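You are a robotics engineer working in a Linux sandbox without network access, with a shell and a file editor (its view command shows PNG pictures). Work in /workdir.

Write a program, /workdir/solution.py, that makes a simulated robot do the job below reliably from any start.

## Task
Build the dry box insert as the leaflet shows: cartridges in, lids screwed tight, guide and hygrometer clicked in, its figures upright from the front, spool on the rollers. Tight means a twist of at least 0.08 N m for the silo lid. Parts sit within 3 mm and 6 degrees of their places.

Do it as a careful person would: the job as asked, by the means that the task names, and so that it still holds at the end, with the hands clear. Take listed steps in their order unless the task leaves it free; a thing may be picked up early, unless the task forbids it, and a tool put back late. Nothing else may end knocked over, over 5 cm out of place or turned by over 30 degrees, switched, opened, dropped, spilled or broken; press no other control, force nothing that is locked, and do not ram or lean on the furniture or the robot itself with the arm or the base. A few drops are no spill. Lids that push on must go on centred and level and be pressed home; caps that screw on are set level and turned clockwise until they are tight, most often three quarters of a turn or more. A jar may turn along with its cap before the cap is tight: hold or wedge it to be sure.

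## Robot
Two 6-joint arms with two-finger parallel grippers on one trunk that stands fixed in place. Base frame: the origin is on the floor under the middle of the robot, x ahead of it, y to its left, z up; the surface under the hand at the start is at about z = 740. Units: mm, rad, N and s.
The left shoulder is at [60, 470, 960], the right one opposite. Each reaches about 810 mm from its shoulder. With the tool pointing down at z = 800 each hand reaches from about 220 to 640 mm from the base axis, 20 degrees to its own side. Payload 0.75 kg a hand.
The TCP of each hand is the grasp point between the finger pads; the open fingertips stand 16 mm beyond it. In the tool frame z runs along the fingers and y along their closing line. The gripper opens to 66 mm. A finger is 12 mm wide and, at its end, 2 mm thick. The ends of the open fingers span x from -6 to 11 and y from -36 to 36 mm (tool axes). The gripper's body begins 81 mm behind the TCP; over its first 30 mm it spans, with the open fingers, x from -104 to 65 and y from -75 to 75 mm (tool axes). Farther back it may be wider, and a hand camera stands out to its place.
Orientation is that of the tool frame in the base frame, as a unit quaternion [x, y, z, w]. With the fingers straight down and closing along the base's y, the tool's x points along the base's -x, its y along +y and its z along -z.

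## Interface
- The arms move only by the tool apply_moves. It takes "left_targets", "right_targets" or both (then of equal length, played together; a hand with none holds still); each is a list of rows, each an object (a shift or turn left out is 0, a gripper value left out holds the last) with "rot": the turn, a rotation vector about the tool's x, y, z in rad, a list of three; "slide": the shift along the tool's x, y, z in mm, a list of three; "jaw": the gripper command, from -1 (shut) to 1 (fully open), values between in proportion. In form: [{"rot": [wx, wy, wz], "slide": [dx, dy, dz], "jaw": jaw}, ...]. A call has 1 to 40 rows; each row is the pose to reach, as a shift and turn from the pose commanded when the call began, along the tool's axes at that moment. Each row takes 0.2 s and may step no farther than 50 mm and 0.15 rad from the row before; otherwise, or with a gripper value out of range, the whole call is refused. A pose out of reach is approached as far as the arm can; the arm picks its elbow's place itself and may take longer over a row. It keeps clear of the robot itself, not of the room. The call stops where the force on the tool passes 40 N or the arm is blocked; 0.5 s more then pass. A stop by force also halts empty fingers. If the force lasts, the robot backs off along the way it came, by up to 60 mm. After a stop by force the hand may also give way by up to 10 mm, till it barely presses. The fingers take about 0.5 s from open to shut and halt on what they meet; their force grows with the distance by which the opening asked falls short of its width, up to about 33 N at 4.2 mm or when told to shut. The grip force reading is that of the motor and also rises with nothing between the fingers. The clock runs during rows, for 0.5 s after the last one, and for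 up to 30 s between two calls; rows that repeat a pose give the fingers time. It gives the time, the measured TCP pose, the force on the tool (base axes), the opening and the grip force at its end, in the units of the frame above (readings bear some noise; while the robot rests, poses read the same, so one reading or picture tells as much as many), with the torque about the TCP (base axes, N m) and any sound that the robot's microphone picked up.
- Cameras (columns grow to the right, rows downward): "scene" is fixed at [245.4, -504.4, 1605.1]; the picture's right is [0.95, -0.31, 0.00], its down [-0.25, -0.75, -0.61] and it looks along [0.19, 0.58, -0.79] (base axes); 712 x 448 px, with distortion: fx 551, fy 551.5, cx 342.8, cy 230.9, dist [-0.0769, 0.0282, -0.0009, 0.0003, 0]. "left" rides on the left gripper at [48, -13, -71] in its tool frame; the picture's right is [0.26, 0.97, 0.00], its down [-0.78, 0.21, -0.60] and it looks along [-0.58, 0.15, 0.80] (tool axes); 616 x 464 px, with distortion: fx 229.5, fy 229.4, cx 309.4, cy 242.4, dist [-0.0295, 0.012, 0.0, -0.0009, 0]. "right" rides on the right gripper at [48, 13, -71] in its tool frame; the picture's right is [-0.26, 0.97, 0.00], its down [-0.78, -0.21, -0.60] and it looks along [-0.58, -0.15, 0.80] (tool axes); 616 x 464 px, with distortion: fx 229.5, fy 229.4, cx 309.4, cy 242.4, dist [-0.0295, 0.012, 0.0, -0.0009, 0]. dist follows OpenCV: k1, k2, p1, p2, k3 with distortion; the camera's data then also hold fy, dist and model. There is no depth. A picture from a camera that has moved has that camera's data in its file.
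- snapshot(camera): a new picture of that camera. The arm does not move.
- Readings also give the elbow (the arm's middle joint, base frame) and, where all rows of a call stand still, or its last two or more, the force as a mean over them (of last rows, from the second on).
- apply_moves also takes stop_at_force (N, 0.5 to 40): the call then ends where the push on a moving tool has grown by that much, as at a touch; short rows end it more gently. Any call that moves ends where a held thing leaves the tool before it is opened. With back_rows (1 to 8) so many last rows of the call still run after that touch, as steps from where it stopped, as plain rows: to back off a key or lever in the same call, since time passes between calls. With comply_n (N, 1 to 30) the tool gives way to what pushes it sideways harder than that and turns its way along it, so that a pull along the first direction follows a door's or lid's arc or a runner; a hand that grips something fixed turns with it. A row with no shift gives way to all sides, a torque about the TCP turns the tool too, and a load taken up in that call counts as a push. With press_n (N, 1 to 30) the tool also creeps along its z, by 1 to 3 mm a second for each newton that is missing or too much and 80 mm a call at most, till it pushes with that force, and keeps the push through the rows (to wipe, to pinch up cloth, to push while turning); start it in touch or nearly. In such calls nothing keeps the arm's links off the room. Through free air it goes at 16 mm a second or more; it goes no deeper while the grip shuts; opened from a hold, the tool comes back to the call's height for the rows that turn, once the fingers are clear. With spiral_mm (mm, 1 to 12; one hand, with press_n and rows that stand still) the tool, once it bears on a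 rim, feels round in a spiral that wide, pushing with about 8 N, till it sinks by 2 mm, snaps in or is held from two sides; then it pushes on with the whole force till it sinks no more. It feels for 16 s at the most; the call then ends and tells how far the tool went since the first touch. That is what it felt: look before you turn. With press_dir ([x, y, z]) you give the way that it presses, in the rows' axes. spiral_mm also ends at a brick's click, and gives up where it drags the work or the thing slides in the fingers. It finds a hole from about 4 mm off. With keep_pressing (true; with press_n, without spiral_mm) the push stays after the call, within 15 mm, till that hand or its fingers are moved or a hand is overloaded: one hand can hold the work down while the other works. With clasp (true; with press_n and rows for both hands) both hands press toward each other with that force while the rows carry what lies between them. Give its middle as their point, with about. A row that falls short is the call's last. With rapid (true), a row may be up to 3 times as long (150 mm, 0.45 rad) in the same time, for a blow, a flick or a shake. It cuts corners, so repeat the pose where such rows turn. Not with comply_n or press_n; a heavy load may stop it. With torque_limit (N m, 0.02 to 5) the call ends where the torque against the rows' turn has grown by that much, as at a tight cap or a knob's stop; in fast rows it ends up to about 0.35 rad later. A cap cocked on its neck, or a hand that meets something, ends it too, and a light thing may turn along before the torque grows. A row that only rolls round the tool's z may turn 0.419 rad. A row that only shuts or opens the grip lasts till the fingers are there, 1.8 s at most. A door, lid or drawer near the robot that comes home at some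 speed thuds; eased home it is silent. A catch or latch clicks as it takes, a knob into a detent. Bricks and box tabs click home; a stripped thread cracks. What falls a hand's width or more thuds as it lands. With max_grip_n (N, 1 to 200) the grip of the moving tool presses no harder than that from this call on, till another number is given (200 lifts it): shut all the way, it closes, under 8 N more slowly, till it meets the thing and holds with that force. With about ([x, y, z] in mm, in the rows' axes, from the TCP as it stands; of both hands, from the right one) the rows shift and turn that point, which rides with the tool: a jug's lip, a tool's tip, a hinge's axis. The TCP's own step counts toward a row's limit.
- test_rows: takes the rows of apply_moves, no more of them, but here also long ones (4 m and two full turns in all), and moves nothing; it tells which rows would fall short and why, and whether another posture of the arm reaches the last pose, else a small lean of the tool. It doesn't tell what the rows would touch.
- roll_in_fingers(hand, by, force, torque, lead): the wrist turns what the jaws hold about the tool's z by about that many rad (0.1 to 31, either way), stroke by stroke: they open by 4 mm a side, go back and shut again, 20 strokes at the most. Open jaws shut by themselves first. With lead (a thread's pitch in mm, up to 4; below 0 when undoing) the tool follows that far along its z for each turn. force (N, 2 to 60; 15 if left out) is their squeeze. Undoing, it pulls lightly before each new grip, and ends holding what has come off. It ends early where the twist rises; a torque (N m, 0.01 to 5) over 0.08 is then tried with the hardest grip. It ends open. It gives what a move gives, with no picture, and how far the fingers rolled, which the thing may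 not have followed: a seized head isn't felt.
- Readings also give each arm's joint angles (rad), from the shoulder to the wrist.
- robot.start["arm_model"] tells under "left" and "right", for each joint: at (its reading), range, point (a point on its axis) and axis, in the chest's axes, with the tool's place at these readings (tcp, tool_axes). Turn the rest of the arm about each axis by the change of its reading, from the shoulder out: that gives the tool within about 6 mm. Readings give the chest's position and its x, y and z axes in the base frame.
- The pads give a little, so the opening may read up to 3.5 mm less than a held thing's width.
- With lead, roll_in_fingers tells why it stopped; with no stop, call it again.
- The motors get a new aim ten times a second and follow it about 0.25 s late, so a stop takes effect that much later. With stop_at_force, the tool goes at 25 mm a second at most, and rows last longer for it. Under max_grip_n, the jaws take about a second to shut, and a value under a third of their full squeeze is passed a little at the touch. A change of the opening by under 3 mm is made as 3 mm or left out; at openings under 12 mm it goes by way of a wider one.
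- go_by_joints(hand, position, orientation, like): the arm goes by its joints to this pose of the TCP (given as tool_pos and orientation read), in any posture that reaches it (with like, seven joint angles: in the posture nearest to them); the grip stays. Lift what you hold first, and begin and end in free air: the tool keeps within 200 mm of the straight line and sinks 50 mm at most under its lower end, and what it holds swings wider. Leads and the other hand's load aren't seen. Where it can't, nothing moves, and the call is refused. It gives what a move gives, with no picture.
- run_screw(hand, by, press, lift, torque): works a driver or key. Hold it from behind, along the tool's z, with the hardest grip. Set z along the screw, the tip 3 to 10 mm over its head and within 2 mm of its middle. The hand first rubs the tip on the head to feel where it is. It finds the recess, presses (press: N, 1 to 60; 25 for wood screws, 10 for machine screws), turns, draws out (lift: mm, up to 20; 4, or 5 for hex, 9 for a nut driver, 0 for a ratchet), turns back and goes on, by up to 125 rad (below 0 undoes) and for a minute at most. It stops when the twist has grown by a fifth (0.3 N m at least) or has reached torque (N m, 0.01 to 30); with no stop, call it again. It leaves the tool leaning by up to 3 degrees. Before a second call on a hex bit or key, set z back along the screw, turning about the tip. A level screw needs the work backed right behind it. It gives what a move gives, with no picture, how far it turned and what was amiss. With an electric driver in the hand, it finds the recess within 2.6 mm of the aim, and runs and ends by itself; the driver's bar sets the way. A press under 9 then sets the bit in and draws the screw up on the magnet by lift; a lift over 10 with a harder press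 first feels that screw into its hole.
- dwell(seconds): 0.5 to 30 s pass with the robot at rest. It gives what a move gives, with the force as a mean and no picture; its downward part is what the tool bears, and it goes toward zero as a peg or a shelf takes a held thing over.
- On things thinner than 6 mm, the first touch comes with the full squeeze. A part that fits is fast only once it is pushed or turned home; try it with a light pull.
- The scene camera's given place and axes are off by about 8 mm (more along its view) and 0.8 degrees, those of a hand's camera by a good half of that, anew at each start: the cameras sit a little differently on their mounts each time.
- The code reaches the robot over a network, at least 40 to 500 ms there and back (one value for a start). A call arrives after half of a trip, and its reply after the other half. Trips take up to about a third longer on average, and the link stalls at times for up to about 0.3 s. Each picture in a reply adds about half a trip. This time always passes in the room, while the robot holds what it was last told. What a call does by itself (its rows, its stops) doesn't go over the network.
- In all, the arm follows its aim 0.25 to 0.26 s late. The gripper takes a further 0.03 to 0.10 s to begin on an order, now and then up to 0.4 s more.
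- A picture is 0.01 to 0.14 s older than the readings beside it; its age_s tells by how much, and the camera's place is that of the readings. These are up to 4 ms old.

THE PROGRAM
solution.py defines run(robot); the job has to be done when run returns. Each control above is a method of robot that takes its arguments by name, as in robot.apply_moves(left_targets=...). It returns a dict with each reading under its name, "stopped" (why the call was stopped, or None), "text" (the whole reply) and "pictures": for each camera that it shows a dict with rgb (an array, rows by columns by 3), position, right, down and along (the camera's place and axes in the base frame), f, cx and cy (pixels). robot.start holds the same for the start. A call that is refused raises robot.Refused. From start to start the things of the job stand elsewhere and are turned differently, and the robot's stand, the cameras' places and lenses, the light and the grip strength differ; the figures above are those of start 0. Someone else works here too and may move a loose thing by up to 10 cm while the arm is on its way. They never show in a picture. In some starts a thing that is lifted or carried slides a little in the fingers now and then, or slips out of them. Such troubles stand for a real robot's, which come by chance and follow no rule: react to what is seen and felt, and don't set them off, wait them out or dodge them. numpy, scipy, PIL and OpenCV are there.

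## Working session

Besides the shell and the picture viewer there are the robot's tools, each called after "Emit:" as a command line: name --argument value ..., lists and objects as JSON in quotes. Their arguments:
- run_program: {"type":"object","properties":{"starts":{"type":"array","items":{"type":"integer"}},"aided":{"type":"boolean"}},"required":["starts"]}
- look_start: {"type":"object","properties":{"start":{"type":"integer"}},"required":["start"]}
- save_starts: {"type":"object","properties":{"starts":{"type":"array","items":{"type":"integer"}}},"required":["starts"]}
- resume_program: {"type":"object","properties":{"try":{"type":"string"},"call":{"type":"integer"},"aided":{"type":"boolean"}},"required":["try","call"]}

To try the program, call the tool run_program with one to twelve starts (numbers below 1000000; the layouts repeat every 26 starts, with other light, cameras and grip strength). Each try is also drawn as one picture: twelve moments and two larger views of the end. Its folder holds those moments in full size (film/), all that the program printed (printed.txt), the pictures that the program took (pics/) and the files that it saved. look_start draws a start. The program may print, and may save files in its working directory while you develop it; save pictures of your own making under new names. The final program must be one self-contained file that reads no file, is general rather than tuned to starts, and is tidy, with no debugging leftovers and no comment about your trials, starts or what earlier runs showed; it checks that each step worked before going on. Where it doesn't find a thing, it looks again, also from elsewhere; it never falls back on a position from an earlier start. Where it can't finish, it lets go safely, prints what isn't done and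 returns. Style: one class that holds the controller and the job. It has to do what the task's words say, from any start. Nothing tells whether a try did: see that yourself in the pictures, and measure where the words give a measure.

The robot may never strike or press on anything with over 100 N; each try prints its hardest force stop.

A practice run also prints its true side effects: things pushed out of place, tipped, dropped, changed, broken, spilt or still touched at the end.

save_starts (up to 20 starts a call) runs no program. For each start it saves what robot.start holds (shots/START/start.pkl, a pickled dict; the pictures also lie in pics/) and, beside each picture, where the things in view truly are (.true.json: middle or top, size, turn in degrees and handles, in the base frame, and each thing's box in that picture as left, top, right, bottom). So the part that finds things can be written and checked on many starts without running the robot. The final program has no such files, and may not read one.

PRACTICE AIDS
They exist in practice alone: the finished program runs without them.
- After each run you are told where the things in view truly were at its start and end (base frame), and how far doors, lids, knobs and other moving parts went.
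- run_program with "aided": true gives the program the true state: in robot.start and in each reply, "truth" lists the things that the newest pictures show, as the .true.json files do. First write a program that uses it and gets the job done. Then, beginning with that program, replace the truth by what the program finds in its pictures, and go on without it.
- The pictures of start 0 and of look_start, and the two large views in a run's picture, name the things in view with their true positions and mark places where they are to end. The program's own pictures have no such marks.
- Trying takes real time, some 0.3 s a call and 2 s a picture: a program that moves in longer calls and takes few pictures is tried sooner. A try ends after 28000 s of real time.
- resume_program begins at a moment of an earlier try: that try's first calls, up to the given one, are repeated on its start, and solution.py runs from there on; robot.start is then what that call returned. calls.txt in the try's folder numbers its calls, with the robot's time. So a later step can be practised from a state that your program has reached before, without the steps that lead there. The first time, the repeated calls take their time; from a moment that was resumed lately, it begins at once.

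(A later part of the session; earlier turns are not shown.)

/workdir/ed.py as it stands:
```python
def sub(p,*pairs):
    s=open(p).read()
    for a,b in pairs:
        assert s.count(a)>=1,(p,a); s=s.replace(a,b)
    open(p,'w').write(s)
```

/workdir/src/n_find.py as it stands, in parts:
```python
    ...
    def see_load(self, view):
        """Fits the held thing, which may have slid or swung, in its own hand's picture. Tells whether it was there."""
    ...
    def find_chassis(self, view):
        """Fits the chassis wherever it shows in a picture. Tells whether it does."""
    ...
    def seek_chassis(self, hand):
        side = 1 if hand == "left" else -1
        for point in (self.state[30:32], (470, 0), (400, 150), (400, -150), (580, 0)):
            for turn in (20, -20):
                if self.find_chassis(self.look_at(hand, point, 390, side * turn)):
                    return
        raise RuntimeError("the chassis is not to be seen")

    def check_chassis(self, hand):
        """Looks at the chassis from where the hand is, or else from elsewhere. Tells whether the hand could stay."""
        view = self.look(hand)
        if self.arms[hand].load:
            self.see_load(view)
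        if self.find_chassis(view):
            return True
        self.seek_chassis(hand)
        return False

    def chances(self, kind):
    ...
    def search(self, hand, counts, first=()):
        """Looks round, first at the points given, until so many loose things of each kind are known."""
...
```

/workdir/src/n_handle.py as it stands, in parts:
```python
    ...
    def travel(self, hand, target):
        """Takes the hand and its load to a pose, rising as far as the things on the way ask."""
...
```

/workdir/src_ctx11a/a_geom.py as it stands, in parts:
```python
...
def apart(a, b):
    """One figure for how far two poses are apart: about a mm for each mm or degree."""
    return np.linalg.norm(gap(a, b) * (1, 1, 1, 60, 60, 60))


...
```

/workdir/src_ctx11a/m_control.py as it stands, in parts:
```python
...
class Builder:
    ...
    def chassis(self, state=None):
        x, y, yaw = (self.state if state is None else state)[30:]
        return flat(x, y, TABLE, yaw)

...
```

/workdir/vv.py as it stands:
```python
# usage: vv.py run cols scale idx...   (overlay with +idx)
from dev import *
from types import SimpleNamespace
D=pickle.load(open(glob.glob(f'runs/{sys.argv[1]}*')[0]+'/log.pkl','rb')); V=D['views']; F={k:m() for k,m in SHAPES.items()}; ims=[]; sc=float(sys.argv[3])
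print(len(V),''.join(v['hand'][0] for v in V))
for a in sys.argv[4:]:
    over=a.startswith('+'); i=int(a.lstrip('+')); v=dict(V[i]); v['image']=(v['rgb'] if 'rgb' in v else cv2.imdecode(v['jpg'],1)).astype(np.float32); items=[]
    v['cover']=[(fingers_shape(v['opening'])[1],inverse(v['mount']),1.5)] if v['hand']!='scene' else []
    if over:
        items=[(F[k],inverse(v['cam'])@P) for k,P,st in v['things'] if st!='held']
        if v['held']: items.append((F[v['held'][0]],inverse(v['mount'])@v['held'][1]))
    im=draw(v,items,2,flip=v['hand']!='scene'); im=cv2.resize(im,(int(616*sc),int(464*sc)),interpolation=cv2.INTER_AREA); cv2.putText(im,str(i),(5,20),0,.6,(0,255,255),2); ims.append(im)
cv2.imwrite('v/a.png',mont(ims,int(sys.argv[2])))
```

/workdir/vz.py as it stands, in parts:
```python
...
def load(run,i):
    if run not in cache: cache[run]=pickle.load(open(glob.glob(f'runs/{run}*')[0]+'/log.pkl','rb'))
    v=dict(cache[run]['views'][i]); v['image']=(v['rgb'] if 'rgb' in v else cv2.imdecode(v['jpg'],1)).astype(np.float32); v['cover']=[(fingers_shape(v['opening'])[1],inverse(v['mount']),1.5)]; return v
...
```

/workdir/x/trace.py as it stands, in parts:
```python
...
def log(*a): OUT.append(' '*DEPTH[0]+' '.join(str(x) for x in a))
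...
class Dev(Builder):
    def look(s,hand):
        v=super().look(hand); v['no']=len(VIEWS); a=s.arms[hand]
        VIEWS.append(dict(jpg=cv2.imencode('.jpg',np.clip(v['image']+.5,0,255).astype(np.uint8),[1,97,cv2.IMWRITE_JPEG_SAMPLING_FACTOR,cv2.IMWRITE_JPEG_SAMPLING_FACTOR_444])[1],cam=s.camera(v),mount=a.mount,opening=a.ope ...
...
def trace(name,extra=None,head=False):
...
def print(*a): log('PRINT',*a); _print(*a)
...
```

```bash
cd /workdir && sed -n '/BUILD spool/,$p' runs/044_start1042/trace.txt | cut -c1-220; sed -n '/BUILD spool/,$p' runs/042_start1016/trace.txt | cut -c1-220 | head -30; python3 - <<'EOF'
import pickle,numpy as np
np.set_printoptions(precision=2,suppress=True,linewidth=200)
for r in('044_start1042','042_start1016'):
    D=pickle.load(open(f'runs/{r}/log.pkl','rb')); print(r)
    for m in D['moves'][-32:-8]:
        if m['hand']=='left': print(m['call'],m['tool'][:3,3].round(),m['tool'][:3,2],'err',m['err'].round(),'F',np.round(m['force']),'j',m['joints'],'aim-j',(m['aim']-m['joints'])[1:3])
EOF
```

```text
BUILD spool [ 0.  0. 92.]  #294 t641
 PICK left spool@[713.  83. 815.] [708.  81. 861.]  #294 t641
  see v78 spool@[713.  83. 815.] -> True 0.85/141 
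  see v79 spool@[722.  96. 815.] -> True 0.82/116 
  see v80 spool@[721.  96. 816.] 2.00 0.03 -> True 0.79/87 
  SAID stopped in row 4 (left hand): the force on the tool passed its limit at 40 N (the readings are from after the stop); the commanded pose is now the measured one
  FAR left [ -2.8   1.3 -30.3] at [716.  95. 891.]
  HEAVE left  #310 t663
   SAID stopped in row 6 (left hand): the force on the tool passed its limit at 40 N (the readings are from after the stop); the commanded pose is now the measured one
   FAR left [  1.6  -0.7 -36.1] at [616.  -5. 893.]
   SAID stopped in row 7 (left hand): the force on the tool passed its limit at 40 N (the readings are from after the stop); the commanded pose is now the measured one
   FAR left [  3.6  -3.8 -36.3] at [601.   9. 893.]
   SAID stopped in row 10 (left hand): the force on the tool passed its limit at 40 N (the readings are from after the stop); the commanded pose is now the measured one
   FAR left [  0.1  -1.  -36. ] at [587.  22. 893.]
   FAR left [ 1.9 -2.4 10.7] at [573.  36. 893.]
 pick  -> True  open 40.8 pitch 90
 LAY_SPOOL left [ 0.  0. 92.]  #320 t690
  see_load v81 -> True 0.76/64 [  2.7 -45.5   5.2] tilt -7.2
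  see_chassis v82 -> True 0.75/245 [0.  0.2 0.1]
  see v82 spool@[378. -36. 861.] -> True 0.82/305 [ -1.   1. 120.]
  lower left [ 0.  0. 92.] 12 -> True  [0.4 1.7 9.8] F[ 1. -1. -1.]
  see_chassis v83 -> True 0.73/240 [-0.  0.  0.]
  see v83 spool@[379. -34. 842.] -> True 0.77/288 [ -1.   2. 102.]
  lower left [ 0.  0. 92.] 4 -> True  [-0.2  0.9  3.2] F[-7.  7.  0.]
  see_chassis v84 -> True 0.74/238 [-0.   0.1  0. ]
  see v84 spool@[379. -35. 835.] -> True 0.77/288 [-0.  1. 95.]
  lower left [ 0.  0. 92.] 0.50 -> True  [ 0.2  0.3 -0.4] F[-7.  7.  1.]
  see_chassis v85 -> True 0.75/234 [0. 0. 0.]
  see v85 spool@[379. -36. 832.] -> True 0.86/313 [-0.  0. 92.]
 SITS right spool@[379. -36. 832.] [ 0.  0. 92.] 0  #334 t718
  see_chassis v86 -> True 0.76/238 [-0.2 -0.1  0. ]
  see v86 spool@[379. -36. 832.] 3 0.10 (3 0.04) 0.58 -> True 0.84/305 [-0.  1. 91.]
 sits  -> True   TRUE[ 0.   0.5 92. ] y90 t90
PRINT The insert is built.
END roller  TRUE[-40.3  -0.4  22. ] y-90 t23 TRUE[40.8  0.5 22. ] y-90 t23
END cartridge 
END lid  TRUE[99.1  0.5 36. ] y-95 t0 TRUE[-98.6  -0.5  36. ] y163 t0
END hygrometer  TRUE[  0.4 -68.1   5. ] y-0 t0
END guide  TRUE[-145.3   -0.5    5. ] y180 t0
END spool  TRUE[ 0.   0.5 92. ] y90 t90
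BUILD spool [ 0.  0. 92.]  #300 t589
 PICK left spool@[713.  82. 815.] [710.  85. 861.]  #300 t589
  see v84 spool@[713.  82. 815.] -> True 0.55/116 
  see v85 spool@[718.  96. 816.] -> True 0.83/168 
  see v86 spool@[721.  97. 816.] 2.00 0.03 -> True 0.78/108 
  FAR left [ -2.1   1.3 -30.1] at [718.  99. 891.]
  HEAVE left  #315 t608
   FAR left [ -3.2   0.2 -36.3] at [619.  -2. 893.]
   FAR left [ -3.6   1.  -36.2] at [604.  12. 893.]
 pick  -> True  open 41.0 pitch 90
 LAY_SPOOL left [ 0.  0. 92.]  #323 t628
  see_load v87 -> True 0.70/87 [-1.3 45.9  5.9] tilt 4.9
  see_chassis v88 -> True 0.72/251 [-0.  0.  0.]
  see v88 spool@[380. -36. 858.] -> True 0.83/297 [  0.   0. 118.]
  lower left [ 0.  0. 92.] 12 -> True  [0.6 0.7 6.8] F[ 10.  -7. -10.]
  see_chassis v89 -> True 0.72/246 [-0.  0.  0.]
  see v89 spool@[380. -32. 839.] -> True 0.77/275 [ 0.  1. 99.]
  lower left [ 0.  0. 92.] 4 -> True  [-0.6  0.7  1. ] F[-0.  0. -2.]
  see_chassis v90 -> True 0.73/247 [-0. -0. -0.]
  see v90 spool@[379. -32. 833.] -> True 0.78/278 [-1.  0. 93.]
  lower left [ 0.  0. 92.] 0.50 -> True  [ 0.5 -0.6 -0.5] F[-4.  3.  0.]
  see_chassis v91 -> True 0.74/243 [-0.  0. -0.]
  see v91 spool@[379. -33. 832.] -> True 0.86/305 [-0. -0. 92.]
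 SITS right spool@[379. -33. 832.] [ 0.  0. 92.] 0  #336 t654
  see_chassis v92 -> True 0.74/249 [-0.1  0.2 -0. ]
  see v92 spool@[379. -33. 832.] 3 0.10 (3 0.04) 0.58 -> True 0.87/308 [-1. -0. 91.]
 sits  -> True   TRUE[ 0.1 -0.7 92. ] y90 t90
PRINT The insert is built.
END roller  TRUE[-40.7   0.7  22. ] y-90 t22 TRUE[40.8  0.1 22. ] y-90 t37
END cartridge 
044_start1042
275 [498. 275. 892.] [-0.1  -0.14 -0.99] err [ 1. -2. -1.] F [-6.  2. -1.] j [0.38 0.53 1.39 0.11 1.27 1.3 ] aim-j [-0.01 -0.  ]
278 [491. 269. 848.] [-0.09 -0.15 -0.98] err [ 0.  0. -1.] F [ 0. -0.  2.] j [0.4  0.58 1.47 0.13 1.14 1.29] aim-j [-0.01  0.  ]
280 [486. 262. 807.] [-0.09 -0.14 -0.99] err [-2. -1. -1.] F [1. 0. 3.] j [0.41 0.64 1.51 0.14 1.03 1.28] aim-j [-0.   -0.01]
283 [484. 262. 834.] [-0.1  -0.15 -0.98] err [-2.  1. -3.] F [ 2. -1. -4.] j [0.41 0.59 1.5  0.13 1.09 1.27] aim-j [-0.04 -0.02]
285 [255.  32. 855.] [-0.15  0.09 -0.98] err [-0. -1.  0.] F [-4.  6.  1.] j [1.14 0.65 1.3  0.04 1.33 0.56] aim-j [-0.01 -0.  ]
287 [255.  32. 827.] [-0.16  0.1  -0.98] err [-0. -1. -0.] F [0. 0. 2.] j [1.14 0.7  1.31 0.04 1.29 0.56] aim-j [-0.01 -0.01]
289 [256.  32. 817.] [-0.16  0.1  -0.98] err [ 0. -1.  5.] F [-2.  5.  9.] j [1.14 0.72 1.31 0.04 1.27 0.55] aim-j [0. 0.]
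293 [257.  32. 864.] [-0.15  0.09 -0.99] err [ 1. -1. -5.] F [ 1. -2. -4.] j [1.14 0.64 1.29 0.03 1.36 0.58] aim-j [-0.04 -0.01]
296 [259.  31. 979.] [-0.14  0.09 -0.99] err [ 2. -1. -1.] F [ 0. -2. -3.] j [1.14 0.56 1.04 0.03 1.68 0.61] aim-j [-0.04 -0.01]
302 [628. 112. 859.] [ 0.93 -0.36 -0.01] err [-0.  1. -2.] F [-6.  4.  4.] j [ 0.68  0.95  1.47  0.31 -0.88 -1.81] aim-j [-0.01 -0.01]
305 [679. 109. 860.] [ 0.94 -0.34 -0.  ] err [ 0.  2. -1.] F [-6.  5.  4.] j [ 0.63  1.07  1.21  0.32 -0.73 -1.86] aim-j [-0.01 -0.02]
307 [716.  95. 862.] [ 0.94 -0.34  0.  ] err [ 0.  2. -0.] F [-9.  6.  4.] j [ 0.61  1.2   0.91  0.37 -0.58 -1.94] aim-j [-0.01 -0.02]
310 [714.  97. 861.] [ 0.94 -0.34 -0.04] err [ -3.   1. -30.] F [ 2. -1. -1.] j [ 0.61  1.17  0.94  0.39 -0.55 -1.95] aim-j [0. 0.]
311 [713.  97. 896.] [ 0.93 -0.34  0.13] err [ 0. -0.  3.] F [-1. -1. -5.] j [ 0.61  1.17  0.94  0.29 -0.71 -1.87] aim-j [-0.02 -0.01]
312 [633. -19. 899.] [ 0.85 -0.51  0.14] err [2. 1. 6.] F [-4.  3. -3.] j [ 0.8   1.17  0.93  0.3  -0.7  -1.89] aim-j [-0.02 -0.01]
313 [617.  -6. 857.] [ 0.85 -0.52  0.08] err [  2.  -1. -36.] F [-6.  7.  1.] j [ 0.8   1.17  1.06  0.26 -0.77 -1.85] aim-j [0. 0.]
315 [605.   5. 857.] [ 0.85 -0.52  0.09] err [  4.  -4. -36.] F [-6.  6.  1.] j [ 0.8   1.12  1.17  0.24 -0.84 -1.81] aim-j [0. 0.]
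317 [587.  21. 857.] [ 0.85 -0.52  0.09] err [  0.  -1. -36.] F [-6.  6.  1.] j [ 0.8   1.05  1.33  0.22 -0.92 -1.77] aim-j [0. 0.]
319 [575.  34. 904.] [ 0.85 -0.51  0.14] err [ 2. -2. 11.] F [  5.  -6. -10.] j [ 0.8   0.92  1.47  0.21 -0.99 -1.75] aim-j [-0.04  0.01]
323 [378. -31. 907.] [-0.62 -0.79 -0.01] err [-1.  1. -1.] F [-8.  6. -0.] j [ 0.69  1.09  0.96 -1.64 -1.57 -0.49] aim-j [-0.   -0.03]
042_start1016
281 [492. 274. 891.] [-0.09 -0.15 -0.98] err [-4. -1. -1.] F [-6.  3.  1.] j [0.39 0.51 1.43 0.12 1.24 1.36] aim-j [ 0.   -0.03]
284 [491. 269. 847.] [-0.09 -0.15 -0.98] err [-1. -0. -1.] F [ 0. -0.  2.] j [0.39 0.58 1.46 0.13 1.14 1.3 ] aim-j [-0.01 -0.  ]
286 [486. 263. 807.] [-0.09 -0.15 -0.99] err [-2. -0. -1.] F [ 1. -0.  3.] j [0.41 0.63 1.51 0.14 1.03 1.27] aim-j [ 0.   -0.02]
289 [486. 263. 836.] [-0.09 -0.15 -0.99] err [ 0. -0. -1.] F [ 1. -1. -5.] j [0.41 0.58 1.5  0.13 1.1  1.27] aim-j [-0.03 -0.02]
291 [252.  35. 856.] [-0.15  0.08 -0.99] err [-1.  0.  1.] F [-4.  8. -0.] j [1.15 0.63 1.33 0.04 1.32 0.58] aim-j [-0.   -0.02]
293 [252.  34. 828.] [-0.15  0.1  -0.98] err [-1. -1.  1.] F [-2.  6.  1.] j [1.15 0.69 1.33 0.03 1.29 0.58] aim-j [-0.   -0.02]
295 [253.  35. 812.] [-0.15  0.11 -0.98] err [-0.  1. -0.] F [-0. -0.  3.] j [1.15 0.72 1.33 0.03 1.26 0.56] aim-j [-0.   -0.01]
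296 [253.  35. 809.] [-0.15  0.11 -0.98] err [-0.  0. -2.] F [-4.  8.  4.] j [1.15 0.73 1.33 0.03 1.26 0.57] aim-j [-0.   -0.01]
299 [255.  32. 865.] [-0.14  0.11 -0.98] err [ 2. -1. -5.] F [ 0. -2. -4.] j [1.15 0.65 1.27 0.02 1.38 0.59] aim-j [-0.03 -0.02]
302 [258.  32. 980.] [-0.13  0.1  -0.99] err [3. 0. 0.] F [ 1. -2. -2.] j [1.15 0.56 1.03 0.02 1.7  0.61] aim-j [-0.03 -0.02]
307 [630. 114. 858.] [ 0.93 -0.36 -0.01] err [-1. -2. -3.] F [-4.  4.  4.] j [ 0.67  0.96  1.47  0.29 -0.88  1.35] aim-j [-0.01 -0.02]
310 [677. 115. 859.] [ 0.93 -0.37 -0.  ] err [-1.  1. -2.] F [-7.  5.  4.] j [ 0.61  1.05  1.25  0.24 -0.75  1.36] aim-j [-0.   -0.02]
312 [718. 101. 859.] [ 0.94 -0.34 -0.01] err [-0.  0. -3.] F [-8.  6.  4.] j [ 0.6   1.2   0.92  0.35 -0.57  1.23] aim-j [-0.01 -0.02]
315 [716. 101. 861.] [ 0.94 -0.34 -0.04] err [ -2.   1. -30.] F [ 21. -14. -17.] j [ 0.6   1.17  0.94  0.39 -0.55  1.21] aim-j [-0.09 -0.  ]
316 [715. 103. 892.] [ 0.93 -0.33  0.12] err [ 0.  2. -1.] F [-3.  2. -0.] j [ 0.6   1.17  0.95  0.29 -0.7   1.29] aim-j [-0.01 -0.03]
317 [634. -16. 890.] [ 0.86 -0.5   0.11] err [ 0.  0. -3.] F [-7.  6.  1.] j [ 0.79  1.17  0.94  0.31 -0.69  1.27] aim-j [-0.01 -0.02]
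318 [616.  -2. 857.] [ 0.86 -0.51  0.08] err [ -3.   0. -36.] F [ 22. -22. -22.] j [ 0.8   1.15  1.09  0.26 -0.78  1.33] aim-j [-0.11  0.01]
320 [601.  13. 857.] [ 0.86 -0.51  0.07] err [ -4.   1. -36.] F [ 18. -19. -22.] j [ 0.8   1.09  1.23  0.24 -0.85  1.36] aim-j [-0.1 -0. ]
322 [590.  25. 888.] [ 0.85 -0.51  0.11] err [-0. -0. -5.] F [  7.  -8. -11.] j [ 0.79  0.99  1.37  0.22 -0.91  1.39] aim-j [-0.05 -0.01]
325 [381. -31. 904.] [-0.59 -0.8  -0.01] err [ 1. -0. -4.] F [-8.  6.  0.] j [ 0.69  1.08  0.99 -1.63 -1.55  2.64] aim-j [-0.01 -0.02]
```

```bash
cd /workdir && grep -n "^BUILD\|tighten\|SET_DOWN\|twist" runs/044_start1039/trace.txt | cut -c1-120 | awk '/twist/{printf "%s ",$NF=="" ? $(NF-1) : $5; next}{print}' | cut -c1-400; sed -n '/BUILD cartridge \[99/,/BUILD lid/p' runs/044_start1045/trace.txt | cut -c1-160 | head -40
```

```text
45:BUILD roller [40.  0. 22.]  #87 t146
62:BUILD roller [-40.   0.  22.]  #106 t182
79:BUILD cartridge [-99.   0.   5.]  #125 t220
96:BUILD cartridge [99.  0.  5.]  #144 t259
113:BUILD lid [-99.   0.  36.]  #163 t294
-0.02 0.09 0.12 0.16 0.17 0.16 0.14 0.15 0.18 0.14 0.17 0.14 0.14 0.28 148:  tighten  -> True  roll 2.40 F[-2. -4.  8.]
154:BUILD lid [99.  0. 36.]  #215 t419
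160: SET_DOWN right  #225 t435
-0.03 0.03 0.04 0.02 0.02 -0.01 0.05 191:  tighten  -> False  roll -1.53 F[-3. -3.  9.]
0.03 0.05 -0.01 0.01 0.01 0.05 0.04 203:  tighten  -> False  roll -1.45 F[-4. -4.  6.]
-0.11 -0.04 0.13 0.16 0.13 0.20 0.34 215:  tighten  -> True  roll -0.52 F[-6. -8.  6.]
221:BUILD hygrometer [  0. -68.   5.]  #311 t626
249:BUILD guide [-146.    0.    5.]  #340 t670
269:BUILD spool [ 0.  0. 92.]  #360 t707
BUILD cartridge [99.  0.  5.]  #111 t258
 PICK right cartridge@[ 489. -319.  741.] [ 492. -319.  795.]  #111 t258
  see v39 cartridge@[ 489. -319.  741.] -> True 0.73/61 
  see v40 cartridge@[ 488. -318.  741.] -> True 0.85/75 
  see v41 cartridge@[ 488. -318.  742.] 2.00 0.03 -> True 0.93/84 
 pick  -> True  open 28.6 pitch 0
 HOVER right [99.  0.  5.]  #120 t277
  see_load v42 -> True 0.82/59 [ 3.4 -0.2 54.2] tilt -0.1
  see_chassis v42 -> True 0.67/111 [0.1 0.3 0. ]
  see_load v43 -> True 0.80/57 [ 3.4 -0.3 54.4] tilt -0.1
  see_chassis v43 -> False 0.41/64 [0. 0. 0.]
  SEEK_CHASSIS right  #125 t294
   see_chassis v44 -> True 0.70/426 [-0.   0.1  0. ]
  see_load v45 -> True 0.86/60 [ 3.3 -0.2 54.4] tilt -0.1
  see_chassis v45 -> True 0.64/113 [0.  0.2 0. ]
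  see_load v46 -> True 0.79/57 [ 3.4 -0.3 54.3] tilt -0.1
  see_chassis v46 -> True 0.43/67 [-0. -0. -0.]
 lower right [99.  0.  5.] 33 -> True  [ 0.5 -0.8 33.2] F[-2. -1.  2.]
 lower right [99.  0.  5.] 3 -> True  [ 0.2 -0.7  3.2] F[ 3.  2. 12.]
 SITS right cartridge@[460. -92. 748.] [99.  0.  5.] 3  #137 t328
  see_chassis v47 -> True 0.55/132 [-0.1 -0.   0.2]
  see v47 cartridge@[460. -91. 746.] 3 0.10 (3 0.04) 0.58 -> True 0.92/44 [99. -1.  6.]
 sits  -> True   TRUE[-98.8  -0.1   5. ] y-103 t0 TRUE[98.9 -0.5  5. ] y85 t0
BUILD lid [-99.   0.  36.]  #138 t328
```

```bash
cd /workdir && python3 vv.py 044_start1045 2 1.1 43 +43; python3 - <<'EOF'
import glob,re,numpy as np
S=[]
for d in sorted(glob.glob('runs/04[0-4]*')):
    try: L=open(d+'/trace.txt').read().splitlines()
    except OSError: continue
    step=''
    for l in L:
        s=l.strip()
        if s.startswith('BUILD'): step=' '.join(s.split()[1:3])
        m=re.match(r'see_chassis v(\d+) -> (\w+) ([\d.]+)/(\d+)',s)
        if m and step: S.append((float(m[3]),int(m[4]),m[2],d[5:],m[1],step))
S.sort(); print(len(S))
for s in S[:40]: print(*s)
EOF
```

```text
89 llllllllllrrrrrrrrrrrllllllllllllrrrrrrrrrrrrrrrrrrrrrrrrrrrrrrrrrrrrrrrrrllllllllllrrrrr
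2138
0.1 32 False 042_start1014 55 lid [-99.
0.1 46 False 044_start1044 53 lid [-99.
0.1 50 False 040_start173 52 lid [-99.
0.11 44 False 043_start1030 54 lid [-99.
0.15 58 False 042_start1013 55 lid [-99.
0.18 91 False 043_start1025 52 lid [-99.
0.23 114 False 040_start179 56 lid [-99.
0.33 59 False 043_start1035 27 roller [40.
0.41 64 False 044_start1045 43 cartridge [99.
0.42 153 True 040_start174 60 lid [99.
0.43 67 True 044_start1045 46 cartridge [99.
0.43 73 True 041_start1005 65 lid [99.
0.43 81 True 040_start176 43 cartridge [99.
0.43 82 True 044_start1036 46 cartridge [99.
0.45 77 True 041_start1002 76 guide [-146.
0.45 78 True 041_start177 77 guide [-146.
0.45 141 True 041_start1006 52 lid [-99.
0.46 65 True 043_start1028 25 roller [40.
0.46 85 True 041_start1006 43 cartridge [99.
0.46 96 True 040_start181 60 lid [99.
0.47 66 True 044_start1041 43 cartridge [99.
0.47 68 True 042_start1018 28 roller [40.
0.47 71 True 041_start177 78 guide [-146.
0.47 76 True 041_start1004 28 roller [40.
0.47 82 True 040_start177 74 guide [-146.
0.47 135 True 040_start176 44 cartridge [99.
0.48 66 True 042_start1015 43 cartridge [99.
0.48 69 True 043_start1027 28 roller [40.
0.48 71 True 040_start177 27 roller [40.
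0.48 77 True 042_start1022 25 roller [40.
0.48 79 True 042_start1013 28 roller [40.
0.48 80 True 044_start1043 28 roller [40.
0.48 82 True 040_start181 31 roller [40.
0.48 82 True 043_start1035 25 roller [40.
0.48 83 True 042_start1017 28 roller [40.
0.48 93 True 041_start1005 47 cartridge [99.
0.48 140 True 040_start180 31 roller [-40.
0.49 54 True 040_start168 60 lid [99.
0.49 66 True 044_start1039 52 cartridge [99.
0.49 69 True 044_start1047 28 roller [40.
```

View /workdir/v/a.png

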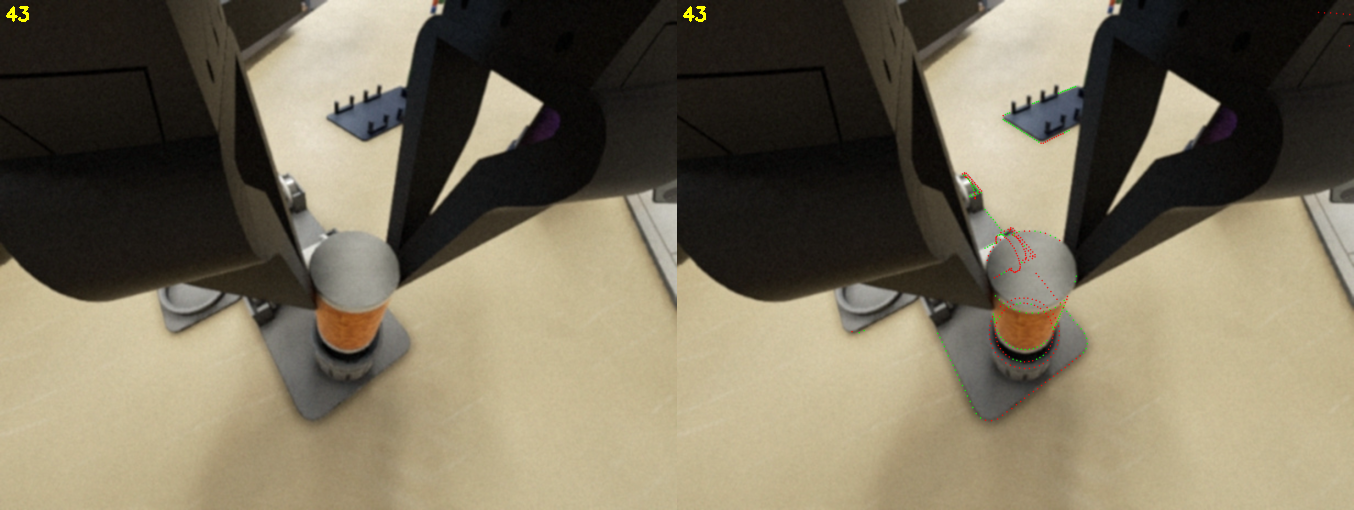

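```bash
cd /workdir && cat > t_e.py <<'EOF'
from ed import sub
sub('src/n_find.py',
 ('''        """Looks at the chassis from where the hand is, or else from elsewhere. Tells whether the hand could stay."""
        view = self.look(hand)
        if self.arms[hand].load:
            self.see_load(view)
        if self.find_chassis(view):
            return True
        self.seek_chassis(hand)
        return False
''','''        """Looks at the chassis from where the hand is, or else from elsewhere; the hand then comes back
        unless the chassis has moved. Tells whether the hand is where it was."""
        view, tool, believed = self.look(hand), self.tool(hand), self.chassis()
        if self.arms[hand].load:
            self.see_load(view)
        if self.find_chassis(view):
            return True
        self.seek_chassis(hand)
        if apart(believed, self.chassis()) > 4:
            return False
        self.travel(hand, tool)
        return True
'''))
EOF
python3 t_e.py
cat > x/blind.py <<'EOF'
# dev: makes the close look at the chassis fail, to exercise the look from elsewhere
_fc=Dev.find_chassis; _cc=Builder.check_chassis; FLAG=[0]
def cc(s,hand):
    low=s.tool(hand)[2,3]<875; FLAG[0]=int(low); r=_cc(s,hand); FLAG[0]=0
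    if low: log('check_chassis (blinded) ->',r)
    return r
def fc(s,view):
    if FLAG[0]: FLAG[0]=0; return False
    return _fc(s,view)
Dev.check_chassis=cc; Dev.find_chassis=fc
EOF
python3 build.py x/trace.py x/blind.py
```

```text
2024 lines
```

Emit:
run_program --starts '[1048,1049,1050,1051]' --aided true

```text
start 1048: the program ran to its end; ended at 1142 s after 404 calls; force stops 0; side effects: none; picture: runs/045_start1048/film.png
truly, at the start (base frame, mm): insert chassis middle [535.0, -41.0, 762.0], turned 16.0 degrees; spool roller middle [376.0, 238.0, 760.0], turned -21.0 degrees; spool roller middle [357.0, 186.0, 760.0], turned -21.0 degrees; desiccant cartridge middle [462.0, -261.0, 767.0], turned -121.0 degrees; desiccant cartridge middle [402.0, -230.0, 767.0], turned -109.0 degrees; sample spool middle [605.0, 293.0, 815.0], turned -94.0 degrees; silo lid middle [581.0, -199.0, 754.0], turned -102.0 degrees; silo lid middle [593.0, -291.0, 754.0], turned -93.0 degrees; hygrometer middle [666.0, -243.0, 750.0], turned -63.0 degrees; filament guide middle [395.0, 287.0, 785.0], turned -111.0 degrees; roller rest middle [374.0, 232.0, 750.0], turned -111.0 degrees
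truly, at the end (base frame, mm): insert chassis middle [349.0, -32.0, 762.0], turned -34.0 degrees; spool roller middle [346.0, 3.0, 762.0], turned -124.0 degrees; spool roller middle [413.0, -42.0, 762.0], turned -124.0 degrees; sample spool middle [379.0, -20.0, 832.0], turned 145.0 degrees; silo lid middle [461.0, -76.0, 790.0], turned 75.0 degrees; silo lid middle [298.0, 36.0, 790.0], turned 58.0 degrees; hygrometer middle [341.0, -76.0, 755.0], turned -35.0 degrees; filament guide middle [259.0, 63.0, 786.0], turned -34.0 degrees; roller rest middle [374.0, 234.0, 750.0], turned -111.0 degrees; spool chock middle [603.0, 293.0, 752.0], turned -94.0 degrees
The insert is built.

start 1049: the program ran to its end; ended at 1052 s after 468 calls; force stops 0; side effects: none; picture: runs/045_start1049/film.png
truly, at the start (base frame, mm): insert chassis middle [370.0, 14.0, 762.0], turned -99.0 degrees; spool roller middle [470.0, 306.0, 760.0], turned 23.0 degrees; spool roller middle [492.0, 256.0, 760.0], turned 23.0 degrees; desiccant cartridge middle [522.0, -136.0, 767.0], turned -76.0 degrees; desiccant cartridge middle [477.0, -259.0, 767.0], turned -92.0 degrees; sample spool middle [617.0, 222.0, 815.0], turned -92.0 degrees; silo lid middle [601.0, -210.0, 754.0], turned 10.0 degrees; silo lid middle [680.0, -198.0, 754.0], turned 177.0 degrees; hygrometer middle [672.0, -120.0, 750.0], turned -72.0 degrees; filament guide middle [450.0, 354.0, 785.0], turned -67.0 degrees; roller rest middle [473.0, 301.0, 750.0], turned -67.0 degrees
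truly, at the end (base frame, mm): insert chassis middle [349.0, -49.0, 762.0], turned -26.0 degrees; spool roller middle [341.0, -15.0, 762.0], turned 64.0 degrees; spool roller middle [414.0, -50.0, 762.0], turned 64.0 degrees; sample spool middle [377.0, -33.0, 832.0], turned 154.0 degrees; silo lid middle [288.0, 10.0, 790.0], turned -93.0 degrees; silo lid middle [466.0, -76.0, 790.0], turned 176.0 degrees; hygrometer middle [347.0, -94.0, 755.0], turned -25.0 degrees; filament guide middle [245.0, 31.0, 786.0], turned -26.0 degrees; roller rest middle [473.0, 299.0, 750.0], turned -67.0 degrees
The insert is built.

start 1050: the program ran to its end; ended at 1117 s after 462 calls; force stops 0; side effects: none; picture: runs/045_start1050/film.png
truly, at the start (base frame, mm): insert chassis middle [528.0, -32.0, 762.0], turned -8.0 degrees; spool roller middle [411.0, 173.0, 760.0], turned 17.0 degrees; spool roller middle [440.0, 123.0, 760.0], turned 19.0 degrees; desiccant cartridge middle [489.0, -287.0, 767.0], turned -117.0 degrees; desiccant cartridge middle [415.0, -302.0, 767.0], turned -111.0 degrees; sample spool middle [624.0, 230.0, 815.0], turned -123.0 degrees; silo lid middle [638.0, -314.0, 754.0], turned -102.0 degrees; silo lid middle [691.0, -391.0, 754.0], turned -62.0 degrees; hygrometer middle [599.0, -235.0, 750.0], turned -61.0 degrees; filament guide middle [396.0, 223.0, 785.0], turned -73.0 degrees; roller rest middle [412.0, 168.0, 750.0], turned -73.0 degrees; spool chock middle [624.0, 230.0, 752.0], turned -123.0 degrees
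truly, at the end (base frame, mm): insert chassis middle [356.0, -33.0, 762.0], turned -27.0 degrees; spool roller middle [348.0, 0.0, 762.0], turned -117.0 degrees; spool roller middle [421.0, -35.0, 762.0], turned -117.0 degrees; sample spool middle [385.0, -17.0, 832.0], turned 153.0 degrees; silo lid middle [296.0, 27.0, 790.0], turned 141.0 degrees; silo lid middle [473.0, -62.0, 790.0], turned -18.0 degrees; filament guide middle [254.0, 48.0, 786.0], turned -25.0 degrees; roller rest middle [412.0, 169.0, 750.0], turned -73.0 degrees
Setback: the lid isn't in its seat.
The insert is built.

start 1051: the program ran to its end; ended at 1154 s after 453 calls; force stops 0; side effects: none; picture: runs/045_start1051/film.png
truly, at the start (base frame, mm): insert chassis middle [536.0, 27.0, 762.0], turned -167.0 degrees; spool roller middle [420.0, 265.0, 760.0], turned 13.0 degrees; spool roller middle [432.0, 211.0, 760.0], turned 13.0 degrees; desiccant cartridge middle [477.0, -111.0, 767.0], turned -58.0 degrees; desiccant cartridge middle [372.0, -140.0, 767.0], turned -81.0 degrees; sample spool middle [616.0, 279.0, 815.0], turned -101.0 degrees; silo lid middle [472.0, -202.0, 754.0], turned -95.0 degrees; silo lid middle [528.0, -298.0, 754.0], turned -59.0 degrees; hygrometer middle [698.0, -214.0, 750.0], turned 47.0 degrees; filament guide middle [409.0, 316.0, 785.0], turned -77.0 degrees; roller rest middle [421.0, 259.0, 750.0], turned -77.0 degrees; spool chock middle [616.0, 279.0, 752.0], turned -101.0 degrees
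truly, at the end (base frame, mm): insert chassis middle [346.0, -17.0, 762.0], turned -34.0 degrees; spool roller middle [343.0, 18.0, 762.0], turned -124.0 degrees; spool roller middle [410.0, -28.0, 762.0], turned -124.0 degrees; sample spool middle [377.0, -4.0, 832.0], turned 146.0 degrees; silo lid middle [294.0, 51.0, 790.0], turned 4.0 degrees; silo lid middle [458.0, -61.0, 790.0], turned -134.0 degrees; filament guide middle [256.0, 77.0, 786.0], turned -33.0 degrees; roller rest middle [420.0, 261.0, 750.0], turned -77.0 degrees
The insert is built.
```

```bash
cd /workdir && python3 ts2.py 045 0; for d in runs/045*; do echo $d $(grep -c "blinded) -> True" $d/trace.txt) $(grep -c "blinded) -> False" $d/trace.txt) $(grep -c "Setback" $d/trace.txt) "spirals" $(grep -c "press .* 8 " $d/trace.txt); done
```

```text
== 045_start1048 r 0.7/0.5 0°  l 0.8/0.9  h 0.5 1°  g 1.4 0°  s 0.4 1° 
== 045_start1049 r 0.6/0.7 0°  l 0.7/0.5  h 0.7 1°  g 1.2 0°  s 0.4 0° 
== 045_start1050 r 1.3/0.8 0°  l 0.8/0.3  h 0.1 0°  g 1.1 2°  s 0.4 0° 
== 045_start1051 r 0.7/0.8 0°  l 0.7/0.8  h 0.5 1°  g 0.7 1°  s 1.1 0° 
runs/045_start1048 22 0 0 spirals 5
runs/045_start1049 23 0 0 spirals 3
runs/045_start1050 23 0 1 spirals 3
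runs/045_start1051 28 0 0 spirals 6
```

```bash
cd /workdir && cat > t_marg.py <<'EOF'
import glob,re,sys,numpy as np,collections
S=collections.defaultdict(list)
for d in sorted(p for r in sys.argv[1:] for p in glob.glob(f'runs/{r}*')):
    try: L=open(d+'/trace.txt').read().splitlines()
    except OSError: continue
    where='';n=0
    for l in L:
        s=l.strip()
        m=re.match(r'(PICK|LAY_SPOOL|SITS|HOVER|SET_DOWN|LOSE) ',s)
        if m: where=m[1]; n=0
        m=re.match(r'see v(\d+) (\w+)@.*-> (\w+) ([\d.]+)/(\d+)',s)
        if m:
            n+=1
            if float(m[4])>0.25: S[where+(str(n) if where=='PICK' else ''),m[2]].append((float(m[4]),int(m[5]),m[3][0],d[14:],m[1]))
        m=re.match(r'find_mount (\w+) -> (\w+) ([\d.]+)/(\d+)',s)
        if m: S['mount',m[1]].append((float(m[3]),int(m[4]),m[2][0],d[14:],''))
for k in sorted(S):
    v=S[k]; print(k,len(v),'share',' '.join('%.2f%s(%s v%s)'%(a[0],a[2],a[3],a[4]) for a in sorted(v)[:2]),'| count',' '.join('%d%s'%(a[1],a[2]) for a in sorted(v,key=lambda a:a[1])[:6]))
EOF
python3 t_marg.py 038 040 041 042 043 044 045
```

```text
('', 'cartridge') 6 share 0.78T(1045 v17) 0.80T(1048 v17) | count 69T 72T 72T 73T 73T 73T
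('', 'guide') 8 share 0.55T(178 v12) 0.57T(1010 v12) | count 44T 48T 49T 50T 50T 55T
('', 'roller') 2 share 0.62T(1035 v7) 0.70T(179 v10) | count 110T 119T
('LAY_SPOOL', 'spool') 304 share 0.68T(1018 v89) 0.71T(167 v88) | count 213T 224T 225T 240T 241T 241T
('LOSE', 'guide') 1 share 0.53T(173 v24) | count 42T
('PICK1', 'cartridge') 159 share 0.69T(173 v39) 0.70T(173 v33) | count 56T 57T 60T 60T 61T 61T
('PICK1', 'guide') 77 share 0.42F(1018 v75) 0.50T(168 v72) | count 20T 20T 20T 20T 20T 20T
('PICK1', 'hygrometer') 85 share 0.96T(1034 v69) 0.97T(1034 v65) | count 133T 135T 138T 138T 138T 138T
('PICK1', 'lid') 194 share 0.73T(1009 v43) 0.73T(1016 v63) | count 80T 80T 82T 82T 82T 82T
('PICK1', 'roller') 155 share 0.66T(1029 v21) 0.67T(171 v21) | count 104T 104T 107T 108T 109T 110T
('PICK1', 'spool') 76 share 0.55T(1016 v84) 0.78T(1007 v74) | count 116T 139T 141T 141T 143T 147T
('PICK2', 'cartridge') 150 share 0.85T(173 v40) 0.85T(1045 v40) | count 73T 74T 74T 75T 75T 75T
('PICK2', 'guide') 76 share 0.65T(1011 v69) 0.65T(1050 v114) | count 16F 46T 47T 49T 49T 51T
('PICK2', 'hygrometer') 78 share 0.96T(1034 v70) 0.96T(183 v63) | count 134T 135T 135T 137T 138T 138T
('PICK2', 'lid') 191 share 0.70T(1051 v56) 0.71T(1035 v59) | count 81T 81T 81T 82T 83T 83T
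('PICK2', 'roller') 153 share 0.66T(166 v22) 0.66T(1029 v22) | count 105T 108T 108T 108T 109T 109T
('PICK2', 'spool') 76 share 0.71T(181 v89) 0.72T(1047 v82) | count 108T 109T 112T 113T 113T 114T
('PICK3', 'cartridge') 150 share 0.77T(1040 v44) 0.80T(1039 v50) | count 71T 73T 73T 74T 76T 77T
('PICK3', 'guide') 75 share 0.58T(1017 v83) 0.65T(179 v74) | count 51T 52T 52T 53T 53T 53T
('PICK3', 'hygrometer') 78 share 0.92T(183 v64) 0.96T(1015 v64) | count 132T 136T 136T 136T 137T 137T
('PICK3', 'lid') 191 share 0.72T(1006 v47) 0.72T(1026 v58) | count 82T 83T 83T 84T 84T 85T
('PICK3', 'roller') 153 share 0.55T(173 v31) 0.56T(1003 v24) | count 78T 84T 85T 85T 85T 86T
('PICK3', 'spool') 76 share 0.76T(181 v90) 0.77T(1037 v78) | count 87T 87T 88T 89T 89T 89T
('SITS', 'cartridge') 150 share 0.81T(173 v44) 0.85T(1019 v44) | count 44T 44T 44T 44T 44T 44T
('SITS', 'guide') 104 share 0.42T(177 v79) 0.44T(1023 v91) | count 30T 31T 37F 39F 39F 40F
('SITS', 'hygrometer') 150 share 0.69T(1038 v76) 0.70T(1030 v73) | count 93T 95T 95T 95T 95T 96T
('SITS', 'lid') 305 share 0.69T(168 v53) 0.72T(1030 v52) | count 78T 81T 81T 82T 83T 84T
('SITS', 'roller') 151 share 0.68T(1050 v34) 0.71T(176 v26) | count 76T 86T 86T 87T 87T 88T
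('SITS', 'spool') 74 share 0.80T(181 v96) 0.80T(174 v83) | count 259T 271T 275T 277T 283T 285T
('mount', 'left') 76 share 0.89T(1038 v) 0.89T(180 v) | count 143T 143T 146T 148T 149T 152T
('mount', 'right') 76 share 0.97T(1047 v) 0.97T(181 v) | count 155T 156T 157T 157T 157T 158T
```

```bash
cd /workdir && python3 - <<'EOF'
import glob,re
R=[]
for d in sorted(glob.glob('runs/04[0-5]*')):
    L=open(d+'/trace.txt').read().splitlines()
    for i,l in enumerate(L):
        if l.strip().startswith('PICK left guide'):
            m=re.search(r'see v(\d+).*-> (\w+) ([\d.]+)/(\d+)',L[i+1]); R.append((int(m[4]),float(m[3]),d[5:],m[1]))
R.sort(); print([(a,b) for a,b,_,_ in R]); print(R[:8])
EOF
sed -n '/BUILD guide/,/HOVER/p' runs/044_start1046/trace.txt | cut -c1-200;  python3 vv.py 044_start1046 2 1.1 68 +68 69 +69; cat src/c_fit.py | sed -n 1,143p
```

```text
[(20, 0.53), (20, 0.54), (20, 0.54), (20, 0.54), (20, 0.56), (20, 0.56), (20, 0.57), (20, 0.57), (20, 0.57), (21, 0.55), (21, 0.55), (21, 0.57), (21, 0.6), (21, 0.75), (22, 0.58), (22, 0.58), (22, 0.58), (22, 0.59), (22, 0.59), (22, 0.61), (22, 0.61), (22, 0.61), (22, 0.63), (25, 0.42), (25, 0.69), (26, 0.6), (27, 0.63), (27, 0.63), (27, 0.69), (28, 0.62), (28, 0.67), (28, 0.67), (28, 0.68), (28, 0.76), (29, 0.66), (29, 0.67), (30, 0.57), (30, 0.7), (30, 0.7), (30, 0.7), (31, 0.5), (31, 0.72), (34, 0.51), (35, 0.71), (36, 0.52), (37, 0.61), (38, 0.63), (43, 0.63), (43, 0.73), (44, 0.64), (44, 0.79), (45, 0.65), (46, 0.69), (47, 0.68), (47, 0.72), (48, 0.71), (49, 0.71), (49, 0.72), (49, 0.74), (50, 0.74), (50, 0.75), (53, 0.7), (64, 0.78), (73, 0.81), (74, 0.76), (74, 0.82)]
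[(20, 0.53, '040_start179', '72'), (20, 0.54, '044_start1040', '75'), (20, 0.54, '044_start1042', '72'), (20, 0.54, '045_start1048', '90'), (20, 0.56, '040_start180', '72'), (20, 0.56, '045_start1051', '88'), (20, 0.57, '040_start178', '71'), (20, 0.57, '043_start1029', '70')]
BUILD guide [-146.    0.    5.]  #242 t505
 PICK left guide@[537. 370. 746.] [539. 366. 811.]  #242 t505
  see v68 guide@[537. 370. 746.] -> True 0.75/21 
  see v69 guide@[538. 371. 746.] -> False 1.00/16  TRUTH [534.0, 372.0, 785.0] tilt 0
  LOSE left guide@[538. 371. 746.]  #249 t519
   survey v70 -> None 0.96/86 spool@[722. 239. 815.] guide@[539. 370. 744.]
  lose  -> False  
 pick  -> False  open 40.3 pitch 10
 PICK left guide@[539. 370. 744.] [541. 366. 809.]  #251 t522
  see v71 guide@[539. 370. 744.] -> True 0.76/28 
  see v72 guide@[538. 371. 744.] -> True 0.76/54 
  see v73 guide@[538. 372. 744.] 2.00 0.03 -> True 0.80/57 
 pick  -> True  open 19.1 pitch 10
 HOVER left [-146.    0.    5.]  #260 t533
86 llllllllllrrrrrrrrrrrllllllllllllrrrrrrrrrrrrrrrrrrrrrrrrrrrrrrrrrrrlllllllllllllrrrrr

# ---------------------------------------------------------------- pictures

def project(view, points):
    """Pixels of points given in the camera's axes."""
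    z = np.maximum(points[..., 2], 1e-3)
    x, y = points[..., 0] / z, points[..., 1] / z
    k1, k2, p1, p2, k3 = view["dist"]
    r = np.minimum(x * x + y * y, 3.5)
    gain = 1 + r * (k1 + r * (k2 + r * k3))
    return np.stack([view["f"] * (x * gain + 2 * p1 * x * y + p2 * (r + 2 * x * x)) + view["cx"],
                     view["fy"] * (y * gain + p1 * (r + 2 * y * y) + 2 * p2 * x * y) + view["cy"]], -1)


def sight(view, pixels):
    """Directions, in the camera's axes, in which pixels look."""
    matrix = np.array([[view["f"], 0, view["cx"]], [0, view["fy"], view["cy"]], [0, 0, 1.0]])
    plain = cv2.undistortPoints(np.asarray(pixels, float).reshape(-1, 1, 2), matrix, view["dist"])
    return np.c_[plain.reshape(-1, 2), np.ones(len(plain))]


def sample(image, pixels):
    grid = pixels.astype(np.float32).reshape(len(pixels), -1, 2)
    values = cv2.remap(image, grid[..., 0], grid[..., 1], cv2.INTER_LINEAR, borderMode=cv2.BORDER_REPLICATE)
    return values.reshape(pixels.shape[:-1] + image.shape[2:])


def make_view(picture):
    axes = np.array([picture["right"], picture["down"], picture["along"]], float).T
    left, _, right = np.linalg.svd(axes)
    view = {key: float(picture[key]) for key in ("f", "fy", "cx", "cy")}
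    view.update(dist=np.array(picture["dist"], float), given=pose(picture["position"], left @ right), cover=[],
                image=cv2.GaussianBlur(np.asarray(picture["rgb"], np.float32), (0, 0), 0.6))
    return view


def shown_edges(view, form, place, cover=(), border=3):
    """The edges of a shape at a place (camera's axes) that show: their row numbers, points,
    directions along them and toward their high side, and colour weights."""
    eye = inverse(place)[:3, 3]
    rows = edges_from(form, eye)
    points, first, second = rows[:, :3], rows[:, 3:6], rows[:, 6:9]
    look = unit(eye - points)
    face1, face2 = (first * look).sum(1), (second * look).sum(1)
    weights = np.where(((face1 > 0) & (face2 > 0))[:, None], rows[:, 12:], rows[:, 9:12])
    high = np.where((face1 > 0)[:, None], -second, -first)
    seen = carry(place, points)
    pixels = project(view, seen)
    size = view["image"].shape[1::-1]
    keep = (np.maximum(face1, face2) > 0.06) & weights.any(1) & (seen[:, 2] > 10)
    keep &= (pixels > border).all(1) & (pixels < np.subtract(size, border + 1)).all(1)
    index = np.flatnonzero(keep)
    index = index[~hidden(form, eye, points[index])]
    for other, other_place, swell in [*view["cover"], *cover]:
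        back = inverse(other_place)
        index = index[~hidden(other, back[:3, 3], carry(back, seen[index]), swell)]
    return index, points[index], np.cross(first, second)[index], high[index], weights[index]


def edge_normals(view, place, points, along, high):
    pixels = project(view, carry(place, points))
    tangent = unit(project(view, carry(place, points + 0.1 * along)) - pixels)
    normal = np.c_[-tangent[:, 1], tangent[:, 0]]
    side = ((project(view, carry(place, points + 0.1 * high)) - pixels) * normal).sum(1)
    return pixels, normal * np.where(side < 0, -1, 1)[:, None]


def seek_edges(view, pixels, normal, weights, reach):
    """For each edge point, the offset along its normal of the likeliest step in colour, and its height."""
    offsets = np.arange(-reach - 1.5, reach + 1.6, 0.5)
    tangent = np.c_[-normal[:, 1], normal[:, 0]]
    grid = (pixels[:, None, None] + offsets[:, None, None] * normal[:, None, None]
            + np.array([-1.0, 0.0, 1.0])[:, None] * tangent[:, None, None])
    profile = np.einsum("nosc,nc->no", sample(view["image"], grid), weights) / 3
    slope = (profile[:, 4:] + profile[:, 3:-1] - profile[:, 1:-3] - profile[:, :-4]) / 3
    offsets = offsets[2:-2]
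    middle = slope[:, 1:-1]
    peaks = np.where((middle >= slope[:, :-2]) & (middle > slope[:, 2:]), np.maximum(middle, 0), 0)
    best = (np.sqrt(peaks) * np.exp(-0.5 * (offsets[1:-1] / reach) ** 2)).argmax(1)
    row = np.arange(len(best))
    before, top, after = slope[row, best], slope[row, best + 1], slope[row, best + 2]
    shift = np.clip(0.5 * (before - after) / np.minimum(before - 2 * top + after, -1e-6), -1, 1)
    return offsets[best + 1] + 0.5 * shift, peaks[row, best]


def pixel_rates(view, place, points, normal):
    """How far each edge point moves along its normal for a small step of the shape, in its own axes."""
    seen = carry(place, points)
    slant = np.c_[normal, -(normal * seen[:, :2]).sum(1) / seen[:, 2]] * (view["f"] / seen[:, 2:])
    slant = slant @ place[:3, :3]
    return np.c_[slant, np.cross(points, slant)]


def fit_shape(view, form, start, doubt, cover=(), reaches=(8, 6, 4, 3, 2, 2), prior=None):
    """Draws a shape onto the picture's edges. doubt holds the deviations (mm, rad; in the shape's axes)
    of the prior place, or their covariance. Gives a dict: place, the share and count of the shown
    edge points that were met, and the information that they hold on a step of the shape."""
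    doubt = np.asarray(doubt, float)
    stiffness = np.linalg.inv(doubt) if doubt.ndim == 2 else np.diag(1 / doubt ** 2)
    prior = start if prior is None else prior
    place = start
    for reach in reaches:
        _, points, along, high, weights = shown_edges(view, form, place, cover)
        if len(points) < 8:
            return {"place": start, "share": 0.0, "count": 0, "shown": len(points), "info": np.zeros((6, 6))}
        pixels, normal = edge_normals(view, place, points, along, high)
        offset, height = seek_edges(view, pixels, normal, weights, reach)
        found = pixels + offset[:, None] * normal
        trust = np.clip((height - 1.0) / 5.0, 0, 1)
        for scale in (0.5 * reach, 0.3 * reach, 0.2 * reach):
            miss = ((found - project(view, carry(place, points))) * normal).sum(1)
            weight = trust / (1 + (miss / max(scale, 0.6)) ** 2) ** 2
            rates = pixel_rates(view, place, points, normal)
            info = rates.T @ (rates * weight[:, None])
            place = place @ nudge(np.linalg.solve(info + stiffness,
                                                  rates.T @ (weight * miss) + stiffness @ gap(place, prior)))
    met = (np.abs(miss) < 1.0) & (height > 2.0)
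    return {"place": place, "share": float(met.mean()), "count": int(met.sum()), "shown": len(met), "info": info}


def slide_shape(view, form, place, reach, cover=()):
    """Coarse search: turns the place about the camera to where, within reach pixels, the edges agree best."""
    _, points, along, high, weights = shown_edges(view, form, place, cover)
    if len(points) < 8:
        return place, 0.0
    pick = slice(None, None, max(1, len(points) // 200))
    pixels, normal = edge_normals(view, place, points[pick], along[pick], high[pick])
    if "soft" not in view:
        view["soft"] = cv2.GaussianBlur(view["image"], (0, 0), 1.2)
    steps = np.arange(-reach, reach + 1, 2.0)
    shifts = np.stack(np.meshgrid(steps, steps), -1).reshape(-1, 2)
    at = pixels[:, None] + shifts
    rise = sample(view["soft"], at + 1.5 * normal[:, None]) - sample(view["soft"], at - 1.5 * normal[:, None])
    score = np.tanh(np.einsum("nsc,nc->ns", rise, weights[pick]) / 15).mean(0)
    best = (score - 0.03 * (shifts ** 2).sum(1) / reach ** 2).argmax()
    a, b = unit(sight(view, [pixels.mean(0), pixels.mean(0) + shifts[best]]))
    return pose(axes=between(a, b)) @ place, float(score[best])


def share_shown(view, form, place, cover=()):
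    """How much of a shape's edges is neither covered nor beyond the picture's border."""
    whole = len(shown_edges(dict(view, cover=[]), form, place, border=-1e6)[0])
    return len(shown_edges(view, form, place, cover)[0]) / max(whole, 1)
```

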